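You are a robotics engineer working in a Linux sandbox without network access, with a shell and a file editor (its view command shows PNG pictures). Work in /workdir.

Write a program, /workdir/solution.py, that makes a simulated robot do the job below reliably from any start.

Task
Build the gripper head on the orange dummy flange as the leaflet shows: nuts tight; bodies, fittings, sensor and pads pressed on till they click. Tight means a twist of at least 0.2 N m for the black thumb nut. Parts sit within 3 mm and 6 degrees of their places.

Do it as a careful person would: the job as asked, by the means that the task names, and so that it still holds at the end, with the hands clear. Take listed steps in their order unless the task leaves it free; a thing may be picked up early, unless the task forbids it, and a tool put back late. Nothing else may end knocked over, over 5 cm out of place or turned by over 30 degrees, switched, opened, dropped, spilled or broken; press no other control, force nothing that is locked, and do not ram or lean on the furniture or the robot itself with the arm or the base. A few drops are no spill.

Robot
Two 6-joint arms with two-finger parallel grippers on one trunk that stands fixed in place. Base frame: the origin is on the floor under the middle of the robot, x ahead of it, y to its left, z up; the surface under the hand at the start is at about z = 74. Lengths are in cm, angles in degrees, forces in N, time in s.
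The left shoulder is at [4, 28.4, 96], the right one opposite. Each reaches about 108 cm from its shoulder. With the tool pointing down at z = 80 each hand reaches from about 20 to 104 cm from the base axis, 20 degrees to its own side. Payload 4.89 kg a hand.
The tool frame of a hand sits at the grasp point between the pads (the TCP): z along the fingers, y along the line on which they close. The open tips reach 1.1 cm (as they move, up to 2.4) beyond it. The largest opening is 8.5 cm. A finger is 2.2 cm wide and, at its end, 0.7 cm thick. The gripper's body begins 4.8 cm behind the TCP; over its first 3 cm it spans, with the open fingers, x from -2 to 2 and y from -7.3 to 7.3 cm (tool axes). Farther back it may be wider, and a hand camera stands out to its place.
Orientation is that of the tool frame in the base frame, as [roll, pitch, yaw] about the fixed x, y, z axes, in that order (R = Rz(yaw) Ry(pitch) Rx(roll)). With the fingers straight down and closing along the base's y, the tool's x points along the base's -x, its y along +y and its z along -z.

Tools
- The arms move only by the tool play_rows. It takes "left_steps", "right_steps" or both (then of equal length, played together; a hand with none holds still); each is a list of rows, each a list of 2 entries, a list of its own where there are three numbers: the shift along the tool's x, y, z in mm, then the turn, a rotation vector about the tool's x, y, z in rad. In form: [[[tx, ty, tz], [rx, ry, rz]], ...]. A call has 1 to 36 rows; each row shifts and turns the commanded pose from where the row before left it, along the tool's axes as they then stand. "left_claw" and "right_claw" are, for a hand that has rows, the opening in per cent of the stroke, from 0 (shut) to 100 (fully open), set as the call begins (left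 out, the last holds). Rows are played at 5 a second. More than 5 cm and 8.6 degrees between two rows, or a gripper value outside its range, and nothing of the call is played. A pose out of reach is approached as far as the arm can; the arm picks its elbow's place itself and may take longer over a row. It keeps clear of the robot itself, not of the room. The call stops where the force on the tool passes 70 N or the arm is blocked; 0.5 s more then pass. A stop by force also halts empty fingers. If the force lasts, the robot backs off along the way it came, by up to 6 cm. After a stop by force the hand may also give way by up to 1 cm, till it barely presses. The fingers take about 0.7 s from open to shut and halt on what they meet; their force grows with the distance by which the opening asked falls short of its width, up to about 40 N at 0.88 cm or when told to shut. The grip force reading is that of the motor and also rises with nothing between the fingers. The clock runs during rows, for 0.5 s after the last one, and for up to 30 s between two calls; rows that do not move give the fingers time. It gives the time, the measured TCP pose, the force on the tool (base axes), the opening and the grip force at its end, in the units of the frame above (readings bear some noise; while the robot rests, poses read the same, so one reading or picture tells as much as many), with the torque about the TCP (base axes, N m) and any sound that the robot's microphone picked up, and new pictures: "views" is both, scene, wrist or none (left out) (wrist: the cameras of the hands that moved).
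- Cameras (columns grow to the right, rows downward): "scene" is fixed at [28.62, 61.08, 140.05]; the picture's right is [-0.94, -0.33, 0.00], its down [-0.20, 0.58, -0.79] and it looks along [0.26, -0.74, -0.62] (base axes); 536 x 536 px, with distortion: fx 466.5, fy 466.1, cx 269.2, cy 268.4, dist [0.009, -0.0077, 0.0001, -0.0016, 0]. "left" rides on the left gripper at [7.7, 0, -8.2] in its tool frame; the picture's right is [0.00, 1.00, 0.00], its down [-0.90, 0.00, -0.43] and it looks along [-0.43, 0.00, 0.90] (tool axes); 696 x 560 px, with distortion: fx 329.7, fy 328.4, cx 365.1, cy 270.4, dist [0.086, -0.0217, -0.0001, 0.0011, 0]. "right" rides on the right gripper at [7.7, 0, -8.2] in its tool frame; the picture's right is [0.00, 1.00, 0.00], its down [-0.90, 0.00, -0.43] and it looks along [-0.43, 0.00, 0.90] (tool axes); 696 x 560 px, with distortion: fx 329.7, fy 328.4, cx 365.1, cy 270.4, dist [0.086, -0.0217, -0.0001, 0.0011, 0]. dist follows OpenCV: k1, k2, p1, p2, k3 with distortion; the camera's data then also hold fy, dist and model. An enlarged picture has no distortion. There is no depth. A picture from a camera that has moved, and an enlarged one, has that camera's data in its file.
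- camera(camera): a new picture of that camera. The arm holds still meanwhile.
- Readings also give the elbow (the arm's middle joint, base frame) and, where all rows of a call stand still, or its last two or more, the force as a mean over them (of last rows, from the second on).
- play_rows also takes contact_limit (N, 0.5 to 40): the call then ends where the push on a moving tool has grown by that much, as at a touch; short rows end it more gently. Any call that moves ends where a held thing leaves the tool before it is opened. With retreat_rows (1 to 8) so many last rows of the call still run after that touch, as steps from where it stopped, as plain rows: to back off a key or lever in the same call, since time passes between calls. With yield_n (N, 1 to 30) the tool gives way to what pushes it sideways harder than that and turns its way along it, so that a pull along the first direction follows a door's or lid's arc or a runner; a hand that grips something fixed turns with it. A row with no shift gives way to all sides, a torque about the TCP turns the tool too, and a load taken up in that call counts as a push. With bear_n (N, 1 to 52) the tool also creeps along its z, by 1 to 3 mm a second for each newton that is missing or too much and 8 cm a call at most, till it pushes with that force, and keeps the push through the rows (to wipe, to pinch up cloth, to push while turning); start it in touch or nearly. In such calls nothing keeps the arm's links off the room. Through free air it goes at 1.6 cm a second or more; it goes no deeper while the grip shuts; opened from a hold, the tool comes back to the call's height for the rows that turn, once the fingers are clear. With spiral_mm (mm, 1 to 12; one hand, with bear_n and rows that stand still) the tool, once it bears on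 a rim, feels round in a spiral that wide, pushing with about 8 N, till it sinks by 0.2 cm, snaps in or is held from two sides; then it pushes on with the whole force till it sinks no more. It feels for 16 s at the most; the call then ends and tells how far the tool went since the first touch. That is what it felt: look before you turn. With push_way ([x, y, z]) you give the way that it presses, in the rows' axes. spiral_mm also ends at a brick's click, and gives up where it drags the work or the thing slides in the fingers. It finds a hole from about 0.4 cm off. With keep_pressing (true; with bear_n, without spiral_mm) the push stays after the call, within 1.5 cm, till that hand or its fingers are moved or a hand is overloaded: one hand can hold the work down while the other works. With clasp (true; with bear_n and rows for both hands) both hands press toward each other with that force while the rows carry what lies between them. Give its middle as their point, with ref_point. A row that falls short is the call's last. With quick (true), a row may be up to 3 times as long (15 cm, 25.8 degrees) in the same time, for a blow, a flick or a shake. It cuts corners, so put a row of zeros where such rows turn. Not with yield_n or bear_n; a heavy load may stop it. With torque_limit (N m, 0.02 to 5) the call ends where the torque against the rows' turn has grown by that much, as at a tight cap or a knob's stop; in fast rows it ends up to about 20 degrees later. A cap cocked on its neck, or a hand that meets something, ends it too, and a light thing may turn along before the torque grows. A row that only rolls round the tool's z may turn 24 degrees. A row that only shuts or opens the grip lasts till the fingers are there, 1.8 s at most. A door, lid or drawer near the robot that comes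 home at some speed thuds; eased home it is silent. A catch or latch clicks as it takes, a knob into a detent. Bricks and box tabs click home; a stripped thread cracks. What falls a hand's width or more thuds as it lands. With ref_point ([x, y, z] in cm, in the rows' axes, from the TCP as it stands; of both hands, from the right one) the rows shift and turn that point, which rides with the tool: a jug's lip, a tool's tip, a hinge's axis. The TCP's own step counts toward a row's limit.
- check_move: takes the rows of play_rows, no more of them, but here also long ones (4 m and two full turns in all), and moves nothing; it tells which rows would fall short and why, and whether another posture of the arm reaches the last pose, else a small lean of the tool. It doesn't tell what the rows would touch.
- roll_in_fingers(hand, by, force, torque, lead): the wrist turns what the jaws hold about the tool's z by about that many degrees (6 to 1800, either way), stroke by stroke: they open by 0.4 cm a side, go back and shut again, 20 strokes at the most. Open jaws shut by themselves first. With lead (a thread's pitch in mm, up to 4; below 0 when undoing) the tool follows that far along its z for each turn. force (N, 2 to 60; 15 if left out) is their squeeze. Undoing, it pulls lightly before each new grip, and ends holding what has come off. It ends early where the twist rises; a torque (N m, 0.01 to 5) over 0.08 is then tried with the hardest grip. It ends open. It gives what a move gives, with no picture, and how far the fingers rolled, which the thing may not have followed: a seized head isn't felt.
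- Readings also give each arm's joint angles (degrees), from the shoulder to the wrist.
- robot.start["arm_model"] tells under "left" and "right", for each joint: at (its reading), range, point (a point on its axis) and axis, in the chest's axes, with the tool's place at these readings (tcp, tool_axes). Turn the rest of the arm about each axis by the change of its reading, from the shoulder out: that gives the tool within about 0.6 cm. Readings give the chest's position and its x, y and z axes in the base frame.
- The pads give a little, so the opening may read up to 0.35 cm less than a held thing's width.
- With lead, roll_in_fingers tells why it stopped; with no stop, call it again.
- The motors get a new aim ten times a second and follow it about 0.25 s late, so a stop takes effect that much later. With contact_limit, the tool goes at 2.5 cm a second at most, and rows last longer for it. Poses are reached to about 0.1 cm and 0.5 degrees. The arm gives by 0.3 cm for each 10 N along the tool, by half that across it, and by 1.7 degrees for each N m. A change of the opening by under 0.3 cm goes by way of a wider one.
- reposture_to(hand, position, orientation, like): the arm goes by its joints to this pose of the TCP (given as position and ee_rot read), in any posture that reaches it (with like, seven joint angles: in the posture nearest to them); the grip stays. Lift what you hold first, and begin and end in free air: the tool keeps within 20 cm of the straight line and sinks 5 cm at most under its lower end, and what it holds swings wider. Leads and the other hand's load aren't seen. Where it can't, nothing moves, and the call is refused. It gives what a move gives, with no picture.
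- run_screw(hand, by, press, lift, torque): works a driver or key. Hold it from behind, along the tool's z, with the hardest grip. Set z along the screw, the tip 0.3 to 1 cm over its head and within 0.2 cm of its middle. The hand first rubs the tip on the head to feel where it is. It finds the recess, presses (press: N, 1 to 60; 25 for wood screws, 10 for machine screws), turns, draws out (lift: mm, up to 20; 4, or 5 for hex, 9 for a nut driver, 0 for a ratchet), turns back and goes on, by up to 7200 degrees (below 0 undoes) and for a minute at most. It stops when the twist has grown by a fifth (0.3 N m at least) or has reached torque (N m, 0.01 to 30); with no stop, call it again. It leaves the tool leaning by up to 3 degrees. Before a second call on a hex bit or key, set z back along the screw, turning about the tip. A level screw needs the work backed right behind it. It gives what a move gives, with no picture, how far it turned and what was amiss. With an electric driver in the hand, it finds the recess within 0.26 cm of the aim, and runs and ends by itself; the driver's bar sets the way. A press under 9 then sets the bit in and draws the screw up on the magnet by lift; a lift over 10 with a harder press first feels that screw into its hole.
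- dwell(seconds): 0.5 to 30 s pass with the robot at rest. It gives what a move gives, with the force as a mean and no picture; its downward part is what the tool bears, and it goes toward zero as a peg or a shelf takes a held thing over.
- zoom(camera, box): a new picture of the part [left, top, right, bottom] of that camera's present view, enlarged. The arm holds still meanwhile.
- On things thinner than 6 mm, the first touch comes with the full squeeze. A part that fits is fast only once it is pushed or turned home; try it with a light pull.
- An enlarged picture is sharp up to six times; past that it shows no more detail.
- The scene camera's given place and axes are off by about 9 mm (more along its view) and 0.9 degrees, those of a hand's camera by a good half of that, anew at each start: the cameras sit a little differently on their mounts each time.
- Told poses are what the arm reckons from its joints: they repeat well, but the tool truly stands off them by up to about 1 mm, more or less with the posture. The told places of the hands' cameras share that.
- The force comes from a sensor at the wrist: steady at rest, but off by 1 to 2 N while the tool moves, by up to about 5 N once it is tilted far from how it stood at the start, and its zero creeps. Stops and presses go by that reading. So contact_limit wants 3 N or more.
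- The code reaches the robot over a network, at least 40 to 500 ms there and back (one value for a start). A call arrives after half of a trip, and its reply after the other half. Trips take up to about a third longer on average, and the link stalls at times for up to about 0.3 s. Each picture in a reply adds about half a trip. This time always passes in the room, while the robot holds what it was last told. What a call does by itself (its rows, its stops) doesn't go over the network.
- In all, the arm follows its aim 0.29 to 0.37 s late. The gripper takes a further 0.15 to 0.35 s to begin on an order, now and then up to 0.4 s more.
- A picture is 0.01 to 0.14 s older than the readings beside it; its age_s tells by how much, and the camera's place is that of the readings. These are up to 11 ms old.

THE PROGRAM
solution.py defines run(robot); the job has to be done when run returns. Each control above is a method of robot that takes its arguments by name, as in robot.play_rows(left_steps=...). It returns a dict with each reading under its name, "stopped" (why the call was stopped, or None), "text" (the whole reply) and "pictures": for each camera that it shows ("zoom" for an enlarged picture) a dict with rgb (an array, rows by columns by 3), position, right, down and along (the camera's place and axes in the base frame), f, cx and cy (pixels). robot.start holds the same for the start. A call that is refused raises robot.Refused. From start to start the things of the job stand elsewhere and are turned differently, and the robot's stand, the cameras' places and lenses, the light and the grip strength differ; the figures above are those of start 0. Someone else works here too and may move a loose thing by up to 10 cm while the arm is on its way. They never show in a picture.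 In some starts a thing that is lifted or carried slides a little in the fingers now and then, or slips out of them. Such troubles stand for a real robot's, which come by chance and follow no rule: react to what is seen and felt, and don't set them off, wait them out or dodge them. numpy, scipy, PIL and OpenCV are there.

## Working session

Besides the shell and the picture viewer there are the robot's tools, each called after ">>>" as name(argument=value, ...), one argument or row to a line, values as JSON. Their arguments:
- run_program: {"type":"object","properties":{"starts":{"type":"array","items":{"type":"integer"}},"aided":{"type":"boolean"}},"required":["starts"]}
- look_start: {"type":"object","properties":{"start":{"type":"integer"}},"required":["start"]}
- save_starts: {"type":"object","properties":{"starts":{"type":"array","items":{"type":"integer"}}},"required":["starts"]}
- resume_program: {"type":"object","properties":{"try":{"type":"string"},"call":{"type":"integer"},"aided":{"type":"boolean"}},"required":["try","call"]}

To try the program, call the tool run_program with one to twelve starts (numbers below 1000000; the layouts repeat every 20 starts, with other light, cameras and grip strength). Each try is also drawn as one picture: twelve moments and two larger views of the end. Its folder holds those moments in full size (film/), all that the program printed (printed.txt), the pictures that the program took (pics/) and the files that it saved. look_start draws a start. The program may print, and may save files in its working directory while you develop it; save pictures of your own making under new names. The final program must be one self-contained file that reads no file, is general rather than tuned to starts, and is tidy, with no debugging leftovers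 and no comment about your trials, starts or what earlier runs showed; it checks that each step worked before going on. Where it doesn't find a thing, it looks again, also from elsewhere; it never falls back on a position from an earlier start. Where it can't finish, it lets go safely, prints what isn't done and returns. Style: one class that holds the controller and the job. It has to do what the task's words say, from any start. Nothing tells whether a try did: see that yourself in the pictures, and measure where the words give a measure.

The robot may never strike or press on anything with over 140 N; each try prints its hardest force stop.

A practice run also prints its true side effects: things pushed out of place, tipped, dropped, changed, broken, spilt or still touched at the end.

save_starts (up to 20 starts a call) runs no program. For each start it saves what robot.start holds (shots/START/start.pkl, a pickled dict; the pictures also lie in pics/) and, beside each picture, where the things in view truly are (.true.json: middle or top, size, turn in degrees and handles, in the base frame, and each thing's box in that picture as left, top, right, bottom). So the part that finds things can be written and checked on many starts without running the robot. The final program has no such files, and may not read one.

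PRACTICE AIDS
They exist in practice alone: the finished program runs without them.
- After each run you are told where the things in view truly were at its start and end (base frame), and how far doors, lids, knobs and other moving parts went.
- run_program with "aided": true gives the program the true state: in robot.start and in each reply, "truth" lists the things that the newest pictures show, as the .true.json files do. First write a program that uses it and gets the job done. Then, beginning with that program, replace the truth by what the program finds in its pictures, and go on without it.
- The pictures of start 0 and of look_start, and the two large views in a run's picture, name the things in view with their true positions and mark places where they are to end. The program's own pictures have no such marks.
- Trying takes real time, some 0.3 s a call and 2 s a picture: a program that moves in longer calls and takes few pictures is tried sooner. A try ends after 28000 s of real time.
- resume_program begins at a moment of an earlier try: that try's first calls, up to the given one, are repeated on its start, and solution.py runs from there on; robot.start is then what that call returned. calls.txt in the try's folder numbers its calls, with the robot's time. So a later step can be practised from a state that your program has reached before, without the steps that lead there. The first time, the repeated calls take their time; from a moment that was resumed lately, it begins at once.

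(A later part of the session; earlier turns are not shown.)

```bash
cd /workdir && ls && wc -l src/*.py *.py && cat src/10_geometry.py src/20_models.py
```

```text
benches.pk
dev.py
dims.pk
dims.py
dims2.py
lib0.py
mont.py
ortho0.py
pics
runs
shots
solution.py
src
start0
t_flange.py
tri.py
v
x_survey.py
   189 src/10_geometry.py
   196 src/20_models.py
   244 src/30_vision.py
   221 src/50_motion.py
    20 dev.py
    80 dims.py
    37 dims2.py
    40 lib0.py
    13 mont.py
    24 ortho0.py
   870 solution.py
    15 t_flange.py
    13 tri.py
    20 x_survey.py
  1982 total
"""Builds the gripper head on the dummy flange, in the order of the leaflet.

Every thing is known by its shape.  The hand cameras are calibrated on the flange, the parts are found by
matching their edges in the pictures, and each part is measured again in the fingers before it is put on.
Lengths are in cm, angles in degrees and poses are 4 x 4 matrices in the base frame.
"""
import itertools
import re
from types import SimpleNamespace as Record

import cv2
import numpy as np
from scipy.spatial import ConvexHull
from scipy.spatial.transform import Rotation

# ---------------------------------------------------------------------------------------------- poses

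UP = np.array([0.0, 0.0, 1.0])


def shift(x=0.0, y=0.0, z=0.0):
    pose = np.eye(4)
    pose[:3, 3] = x, y, z
    return pose


def twist(vector):
    """The pose for a shift (cm) and a rotation vector (rad), given as six numbers."""
    pose = shift(*vector[:3])
    pose[:3, :3] = cv2.Rodrigues(np.array(vector[3:], float))[0]
    return pose


def untwist(pose):
    return np.r_[pose[:3, 3], Rotation.from_matrix(pose[:3, :3]).as_rotvec()]


def turn(axis, degrees):
    vector = np.zeros(6)
    vector[3 + "xyz".index(axis)] = np.radians(degrees)
    return twist(vector)


def inverse(pose):
    back = np.eye(4)
    back[:3, :3] = pose[:3, :3].T
    back[:3, 3] = -pose[:3, :3].T @ pose[:3, 3]
    return back


def apply(pose, points):
    return np.asarray(points, float) @ pose[:3, :3].T + pose[:3, 3]


def moved_to(pose, position):
    moved = pose.copy()
    moved[:3, 3] = position
    return moved


def angle_between(a, b):
    cosine = (np.trace(a[:3, :3].T @ b[:3, :3]) - 1) / 2
    return float(np.degrees(np.arccos(np.clip(cosine, -1, 1))))


def distance(a, b):
    return float(np.linalg.norm(a[:3, 3] - b[:3, 3]))


def lean(pose):
    """The angle between the pose's z and the vertical."""
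    return float(np.degrees(np.arccos(np.clip(pose[2, 2], -1, 1))))


def heading(pose):
    return float(np.degrees(np.arctan2(pose[1, 0], pose[0, 0])))


def unit(vectors):
    return vectors / np.maximum(np.linalg.norm(vectors, axis=-1, keepdims=True), 1e-9)


# --------------------------------------------------------------------------------------------- shapes

def rectangle(length, width, z, x=0.0, y=0.0):
    return np.array([[x + a * length / 2, y + b * width / 2, z] for a, b in ((1, 1), (-1, 1), (-1, -1), (1, -1))])


def circle(diameter, z, x=0.0, y=0.0, sides=20):
    angles = np.arange(sides) * 2 * np.pi / sides
    return np.c_[x + diameter / 2 * np.cos(angles), y + diameter / 2 * np.sin(angles), np.full(sides, float(z))]


def solid(foot, top, colour):
    """The convex piece between two outlines that both run anticlockwise."""
    sides = unit(np.cross(np.roll(foot, -1, 0) - foot, top - foot))
    cap = unit(np.cross(top[1] - top[0], top[2] - top[1]))
    normals = np.vstack([sides, -cap, cap])
    offsets = np.einsum("ij,ij->i", normals, np.vstack([foot, foot[0], top[0]]))
    return Record(foot=foot, top=top, normals=normals, offsets=offsets, colour=colour)


def block(length, width, z0, z1, colour=None, x=0.0, y=0.0):
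    return solid(rectangle(length, width, z0, x, y), rectangle(length, width, z1, x, y), colour)


def rod(diameter, z0, z1, colour, x=0.0, y=0.0, sides=20, tip=None):
    return solid(circle(diameter, z0, x, y, sides), circle(tip or diameter, z1, x, y, sides), colour)


def edges_of(pieces, marks):
    """Each edge as (start, end, normal of one face, normal of the other, whether it is a crease)."""
    for piece in pieces:
        count = len(piece.foot)
        for i in range(count):
            j = (i + 1) % count
            yield piece.foot[i], piece.foot[j], piece.normals[i], piece.normals[-2], True
            yield piece.top[i], piece.top[j], piece.normals[i], piece.normals[-1], True
            yield piece.foot[j], piece.top[j], piece.normals[i], piece.normals[j], count <= 6
    for mark in marks:
        normal = unit(np.cross(mark[1] - mark[0], mark[2] - mark[1]))
        for start, end in zip(mark, np.roll(mark, -1, 0)):
            yield start, end, normal, normal, True


def fractions(length, step):
    count = max(1, int(round(length / step)))
    return (np.arange(count) + 0.5) / count


def skin_of(piece, step):
    """Points spread over the faces of a piece, with the normals there."""
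    count = len(piece.foot)
    quads = [(piece.foot[i], piece.foot[(i + 1) % count], piece.top[i], piece.top[(i + 1) % count], piece.normals[i])
             for i in range(0, count, 1 if count <= 6 else 2)]
    for ring, normal in ((piece.foot, piece.normals[-2]), (piece.top, piece.normals[-1])):
        a, b, c, d = (ring[k * count // 4] for k in range(4))
        quads.append((a, b, d, c, normal))
    points, normals = [], []
    for a, b, c, d, normal in quads:
        grid = np.meshgrid(fractions(np.linalg.norm(b - a), step), fractions(np.linalg.norm(c - a), step))
        s, t = (part.reshape(-1, 1) for part in grid)
        points.append((a + (b - a) * s) * (1 - t) + (c + (d - c) * s) * t)
        normals.append(np.tile(normal, (len(s), 1)))
    return np.vstack(points), np.vstack(normals)


def outside(form, points):
    """About how far points, given in the shape's frame, lie outside it; below zero inside."""
    heights = points @ form.normals.T - form.offsets
    return np.maximum.reduceat(heights, form.firsts, axis=1).min(axis=1)


def shape(pieces, marks=(), step=0.2):
    """A shape made of convex pieces and of outlines marked on them, sampled along its edges and faces."""
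    form = Record(pieces=pieces, step=step, normals=np.vstack([p.normals for p in pieces]),
                  offsets=np.concatenate([p.offsets for p in pieces]),
                  firsts=np.cumsum([0] + [len(p.offsets) for p in pieces[:-1]]),
                  corners=np.vstack([ring for p in pieces for ring in (p.foot, p.top)]))
    rows = []
    for start, end, one, other, crease in edges_of(pieces, marks):
        length = np.linalg.norm(end - start)
        stops = fractions(length, step)
        common = np.r_[(end - start) / length, one, other, crease, length / len(stops)]
        rows.append(np.c_[start + stops[:, None] * (end - start), np.tile(common, (len(stops), 1))])
    rows = np.vstack(rows)
    form.points, form.along, form.one, form.other = rows[:, 0:3], rows[:, 3:6], rows[:, 6:9], rows[:, 9:12]
    form.crease, form.length = rows[:, 12] > 0, rows[:, 13]
    skins = [skin_of(piece, 2 * step) for piece in pieces]
    points, normals = np.vstack([s[0] for s in skins]), np.vstack([s[1] for s in skins])
    colours = np.concatenate([[piece.colour or ""] * len(s[0]) for piece, s in zip(pieces, skins)])
    bare = outside(form, points + 0.03 * normals) > 0
    form.skin, form.skin_normals, form.skin_colours = points[bare], normals[bare], colours[bare]
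    cloud = np.vstack([form.corners, form.points, form.skin])
    form.cloud = cloud[np.unique(np.round(cloud / (1.5 * step)), axis=0, return_index=True)[1]]
    form.middle = (form.corners.min(0) + form.corners.max(0)) / 2
    form.radius = float(np.linalg.norm(form.corners - form.middle, axis=1).max())
    return form


def hidden_by(form, points, eye, margin=-0.015):
    """Which of the points the shape hides from the eye; all in the shape's frame."""
    here = (points @ form.normals.T - form.offsets - margin).astype(np.float32)
    there = (form.normals @ eye - form.offsets - margin).astype(np.float32)
    drop = here - there
    cut = here / np.where(np.abs(drop) < 1e-9, 1e-9, drop)
    enter = np.maximum.reduceat(np.where(drop >= 0, cut, 0), form.firsts, axis=1)
    leave = np.minimum.reduceat(np.where(drop < 0, cut, 1), form.firsts, axis=1)
    return (np.maximum(enter, 0) < np.minimum(leave, 1)).any(axis=1)


# ---------------------------------------------------------------------------------- the bench and parts
# The bench frame lies on the mat under the flange's middle: x away from the robot, y along the flange.
# A part's frame lies in the middle of its underside, with z up as it is mounted.

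MAT_LEVEL = 74.2
MAT_THICKNESS = 0.2
MAT = (-25.4, 10.6, -42.0, 38.0)
TABLE = (-27.2, 32.8, -42.7, 100.0)
STUD, STUD_TOP, POST, PORT, SLOT = 2.8, 8.37, 12.2, 7.4, 1.6
DISC_TOP, PLATE_TOP, BEAM_TOP = 4.5, 5.3, 6.68
BOTH = (-1, 1)


def region(x0, x1, y0, y1, z0, z1):
    return block(x1 - x0, y1 - y0, z0, z1, None, (x0 + x1) / 2, (y0 + y1) / 2)


def pin(diameter, z0, z1, tip, x=0.0, y=0.0):
    return [rod(diameter, z0, z1 - 0.13, "steel", x, y, 12), rod(diameter, z1 - 0.13, z1, "steel", x, y, 12, tip)]


FLANGE = shape(
    [block(7.97, 30.94, 0, 0.87, "orange"), rod(5.24, 0.87, 3.61, "black", sides=28),
     rod(7.79, 3.61, DISC_TOP, "steel", sides=48)]
    + [rod(2.14, 0.87, 5.27, "black", y=side * POST) for side in BOTH]
    + [piece for side in BOTH for piece in pin(0.6, DISC_TOP, STUD_TOP, 0.4, y=side * STUD)],
    [circle(0.87, 1.0, a * 2.9, b * 14.3, 12) for a in BOTH for b in BOTH], 0.3)
RACKS = shape(
    [block(3.2, 14, 0, 1.5, None, -6, -27.5), block(3.6, 17, 0, 1.5, None, 3, -27.5)],
    [circle(0.9, 1.5, -6, -27.5 + 5 * k) for k in (-1, 0, 1)]
    + [rectangle(0.95, 1.74, 1.5, 3, -27.5 + 4.5 * k) for k in (-1.5, -0.5, 0.5, 1.5)], 0.4)
LEAFLET = shape([solid(rectangle(17, 40.8, -0.2, 19.9, -7.75), rectangle(0.5, 40.8, 25.5, 28.5, -7.75), None),
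                 region(11.4, 30.5, -28.2, 12.7, -0.2, 0.4)], step=2)
MACHINE = shape([region(-5.3, 20.5, 39.7, 70, -0.2, 12.5), region(-6.6, -5.3, 42, 54, 4.5, 8.5),
                 region(-1, 19, 42, 62.5, 12.5, 22.5), region(1, 19, 42, 48, 22.5, 38)], step=3)
WALL = shape([region(-120, 120, -80, -48, -74, 150)], step=60)
TABLE_TOP = shape([region(*TABLE, -8, -MAT_THICKNESS), region(*MAT, -MAT_THICKNESS, 0)], step=0.5)

FORMS = {
    "plate": shape([block(8.4, 4.8, 0, 0.8, "brown")], [circle(0.68, 0.8, side * STUD) for side in BOTH]),
    "beam": shape(
        [block(30, 3.62, 0, 1.38, "steel")]
        + [piece for side in BOTH for off in (-1.1, 1.1) for piece in pin(0.5, 1.38, 2.29, 0.3, side * POST + off)],
        [circle(0.67, 1.38, side * STUD) for side in BOTH] + [circle(0.79, 1.38, k * PORT) for k in (-1, 0, 1)], 0.25),
    "nut": shape([rod(1.6, 0, 0.45, "black"), rod(2.42, 0.45, 1.47, "black", sides=32)],
                 [circle(0.66, 1.47), circle(0.66, 0)[::-1]], 0.15),
    "body": shape([block(3.97, 5.38, 0, 2.98, "black")],
                  [rectangle(1.74, 0.93, 2.98, 0, side * SLOT) for side in BOTH], 0.17),
    "fitting": shape(
        [rod(0.8, 0, 1, "steel", sides=16), rod(1.72, 1, 1.58, "steel", sides=6), rod(1.36, 1.58, 2.26, "steel"),
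         rod(1.58, 2.26, 3.62, "blue"), rod(1.58, 3.62, 3.75, "blue", tip=1.34)], [circle(0.6, 3.75, sides=12)], 0.15),
    "sensor": shape(
        [rod(0.8, 0, 1, "steel", sides=16), rod(1.79, 1, 1.3, "steel", sides=6), rod(1.19, 1.3, 3.07, "steel"),
         rod(1.3, 3.07, 6.07, "yellow"), rod(1.3, 6.07, 6.17, "yellow", tip=1.12)], step=0.15),
    "jaw": shape(
        [block(1.6, 0.8, 0, 1.41, "steel"), block(2.2, 1.3, 1.41, 1.9, "steel"), block(1.6, 0.8, 1.9, 4.42, "steel"),
         solid(rectangle(1.6, 0.8, 4.42), rectangle(1.37, 0.57, 4.55), "steel")], step=0.15),
    "pad": shape([block(2.26, 1.48, 0, 2.12, "orange")], [rectangle(1.7, 0.9, 0)[::-1]], 0.15),
}


# ------------------------------------------------------------------------------------ the hand and arm

STROKE = 8.5
TOOL_DOWN = turn("y", 180)
CAMERA_MOUNT = shift(7.67, 0, -8.1) @ turn("z", 90) @ turn("x", -25.5)
STAND = shape([region(-30, 17, -56, 56, 0, 80)], step=60)


def tip_reach(gap):
    """How far the finger tips stand beyond the TCP at an opening; the fingers swing on links."""
    return float(np.sqrt(5.75 ** 2 - (gap / 2 - 0.57) ** 2) - 3.3)


def hand_shape(gap):
    """The hand as its own camera sees it, a little larger than it is."""
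    tip, pieces = tip_reach(gap), [block(5, 15, -12, -5.8)]
    for side in BOTH:
        inner = gap / 2 - 0.06
        pieces += [solid(rectangle(2.5, 2.0, tip - 4, 0, side * (inner + 1.0)),
                         rectangle(2.5, 1.1, tip + 0.15, 0, side * (inner + 0.55)), None),
                   block(4.2, 4.2, -9, tip - 3.7, y=side * (inner + 1.8))]
    return shape(pieces, step=5)


def hand_balls(gap):
    """The hand as balls (x, y, z, radius) in the tool frame; the pads are points on their faces."""
    tip, half = tip_reach(gap), gap / 2
    finger = [(x, half + y, tip - z, 0) for x in np.linspace(-1.1, 1.1, 5) for y in (0, 0.75)
              for z in (0, 0.5, 1.1, 1.8, 2.7, 3.6)]
    finger += [(x, half + y, tip - z, 0.6) for x in (-0.4, 0.4) for y, z in ((0.65, 2.2), (0.8, 3.2))]
    finger += [(x, half + y, tip - z, 0.75) for x in (-1.25, 0, 1.25) for y, z in ((0.8, 4.5), (1.7, 4.7), (2.5, 5.1))]
    finger += [(x, half / 2 + 1, tip / 2 - 6.1, 1) for x in (-1, 1)]
    finger += [(0, half / 2 + 4.2, tip - 7.3, 1.4), (0, 5.8, 1.8 * tip - 10.7, 1.4), (0, 2.5, -8.6, 2.5)]
    body = [(0, 0, -10.3, 4.1), (0, 0, -13.5, 4.4), (0, 0, -17, 4.4), (0, 0, -21, 4.4), (0, 0, -26.2, 4.4),
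            (8.3, 0, -9.4, 2.4), (5.5, 0, -11, 1.6)]
    return np.vstack([finger, np.array(finger) * [1, -1, 1, 1], body])


def arm_of(start, hand):
    """The lengths of an arm, from the robot's model of it."""
    model = start["arm_model"][hand]
    points = np.array(model["point"]) @ np.array(start["chest axes"]) + start["chest position"]
    across = np.array(model["axis"][1]) @ np.array(start["chest axes"])
    offsets = (points - points[0]) @ across
    flat = points - offsets[:, None] * across
    tcp = np.array(model["tcp"]) @ np.array(start["chest axes"]) + start["chest position"]
    pointing = np.array(model["tool_axes"])[2] @ np.array(start["chest axes"])
    length = abs((tcp - points[5]) @ pointing)
    return Record(base=points[0], upper=np.linalg.norm(flat[3] - flat[0]), fore=np.linalg.norm(flat[4] - flat[3]),
                  shoulder=offsets[1], offset=offsets[5], hand=length,
                  wrist=np.linalg.norm(tcp - length * pointing - points[5]))


def postures(arm, tools):
    """For a stack of tool poses: whether the arm reaches them, its links as balls, and the wrist's angles."""
    pointing = tools[:, :3, 2]
    centre = tools[:, :3, 3] - arm.hand * pointing
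    offset = centre - arm.base
    radius = np.maximum(np.hypot(offset[:, 0], offset[:, 1]), 20)
    swing = np.arctan2(offset[:, 1], offset[:, 0]) - np.arcsin(arm.offset / radius)
    ahead = np.c_[np.cos(swing), np.sin(swing), 0 * swing]
    across = np.cross(UP, ahead)
    link = unit(np.cross(pointing, across))
    wrist = centre - arm.wrist * link - arm.offset * across
    out, up = np.einsum("ij,ij->i", wrist - arm.base, ahead), wrist[:, 2] - arm.base[2]
    cosine = (out ** 2 + up ** 2 - arm.upper ** 2 - arm.fore ** 2) / (2 * arm.upper * arm.fore)
    bend = np.arccos(np.clip(cosine, -1, 1))
    rise = np.arctan2(up, out) + np.arctan2(arm.fore * np.sin(bend), arm.upper + arm.fore * np.cos(bend))
    elbow = arm.base + arm.upper * (np.cos(rise)[:, None] * ahead + np.sin(rise)[:, None] * UP)
    spin = np.degrees(np.arctan2(-np.einsum("ij,ij->i", tools[:, :3, 1], link),
                                 -np.einsum("ij,ij->i", tools[:, :3, 0], link)))
    reached = ((bend > np.radians(16)) & (bend < np.radians(153)) & (np.abs(spin) < 168) & (out > 8)
               & (np.abs(np.einsum("ij,ij->i", pointing, across)) < 0.88) & (rise < np.radians(175)))
    inward = np.sign(arm.offset) * across
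    links = [(elbow + (wrist - elbow) * t, 4.0) for t in np.linspace(0, 1, 9)]
    links += [(wrist + k * inward, 4.2) for k in (-2, 3, 8, 12.5)]
    links += [(centre - k * link, 4.2) for k in (0, 4, 8, 12)]
    links += [(elbow + k * inward, 5.8) for k in (2, 8, 14)]
    links += [(arm.base + arm.shoulder * across + (elbow - arm.base) * t, 5.5) for t in np.linspace(0, 0.9, 7)]
    links += [(arm.base + 0 * elbow + k * UP, 6.5) for k in (-12, -6, 1)]
    balls = np.stack([np.c_[place, np.full(len(tools), size)] for place, size in links], axis=1)
    return Record(reached=reached, balls=balls, spin=spin, swing=np.degrees(swing), bend=np.degrees(bend))


def carried(tools, balls):
    """Balls given in the tool frame, placed at each of the tool poses."""
    centres = balls[:, :3] @ tools[:, :3, :3].transpose(0, 2, 1) + tools[:, None, :3, 3]
    return np.concatenate([centres, np.broadcast_to(balls[:, 3:], centres.shape[:2] + (1,))], axis=2)


def balls_apart(some, others):
    """For each row, the least gap between two sets of balls."""
    centres = np.linalg.norm(some[:, :, None, :3] - others[:, None, :, :3], axis=3)
    return (centres - some[:, :, None, 3] - others[:, None, :, 3]).min(axis=(1, 2))


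def clearance(balls, things, most=3.0):
    """For each row of balls, how near it comes to any of the things."""
    flat = balls.reshape(-1, 4)
    free = np.full(len(flat), float(most))
    x, y, z, radius = np.ascontiguousarray(flat.T)
    reach = radius + most
    for thing in things:
        corners = apply(thing.pose, thing.form.corners)
        low, high = corners.min(0), corners.max(0)
        near = np.flatnonzero((z - reach < high[2]) & (y + reach > low[1]) & (y - reach < high[1]))
        near = near[(x[near] + reach[near] > low[0]) & (x[near] - reach[near] < high[0])]
        for chunk in np.array_split(near, 1 + len(near) // 20000) if len(near) else ():
            gaps = outside(thing.form, apply(inverse(thing.pose), flat[chunk, :3])) - radius[chunk]
            free[chunk] = np.minimum(free[chunk], gaps)
    return free.reshape(balls.shape[:-1]).min(axis=-1)


def tool_pose(position, yaw=0.0, tilt=(0.0, 0.0)):
    """The tool pointing down, turned by yaw and then tilted by a level rotation vector."""
    return twist([*position, *np.radians(tilt), 0]) @ turn("z", yaw) @ TOOL_DOWN


def tool_numbers(arm, tool):
    """Position, yaw and tilt of a tool pose; the yaw counts whole turns as the wrist does."""
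    axis = np.cross(-UP, tool[:3, 2])
    tilt = unit(axis)[:2] * np.arccos(np.clip(-tool[2, 2], -1, 1))
    yaw = heading(inverse(twist([0, 0, 0, *tilt, 0])) @ tool @ TOOL_DOWN)
    posture = postures(arm, tool[None])
    yaw += 360 * round((posture.swing[0] + posture.spin[0] - yaw) / 360)
    return np.r_[tool[:3, 3], yaw, np.degrees(tilt)]


def sweep(start, end, step=1.5, degrees=5.0):
    """The tool poses on the way between two sets of tool numbers, the first left out."""
    way = end - start
    count = int(np.ceil(max(np.linalg.norm(way[:3]) / step, np.linalg.norm(way[3:]) / degrees, 1)))
    return np.array([tool_pose(q[:3], q[3], q[4:]) for q in start + way * np.arange(1, count + 1)[:, None] / count])
```

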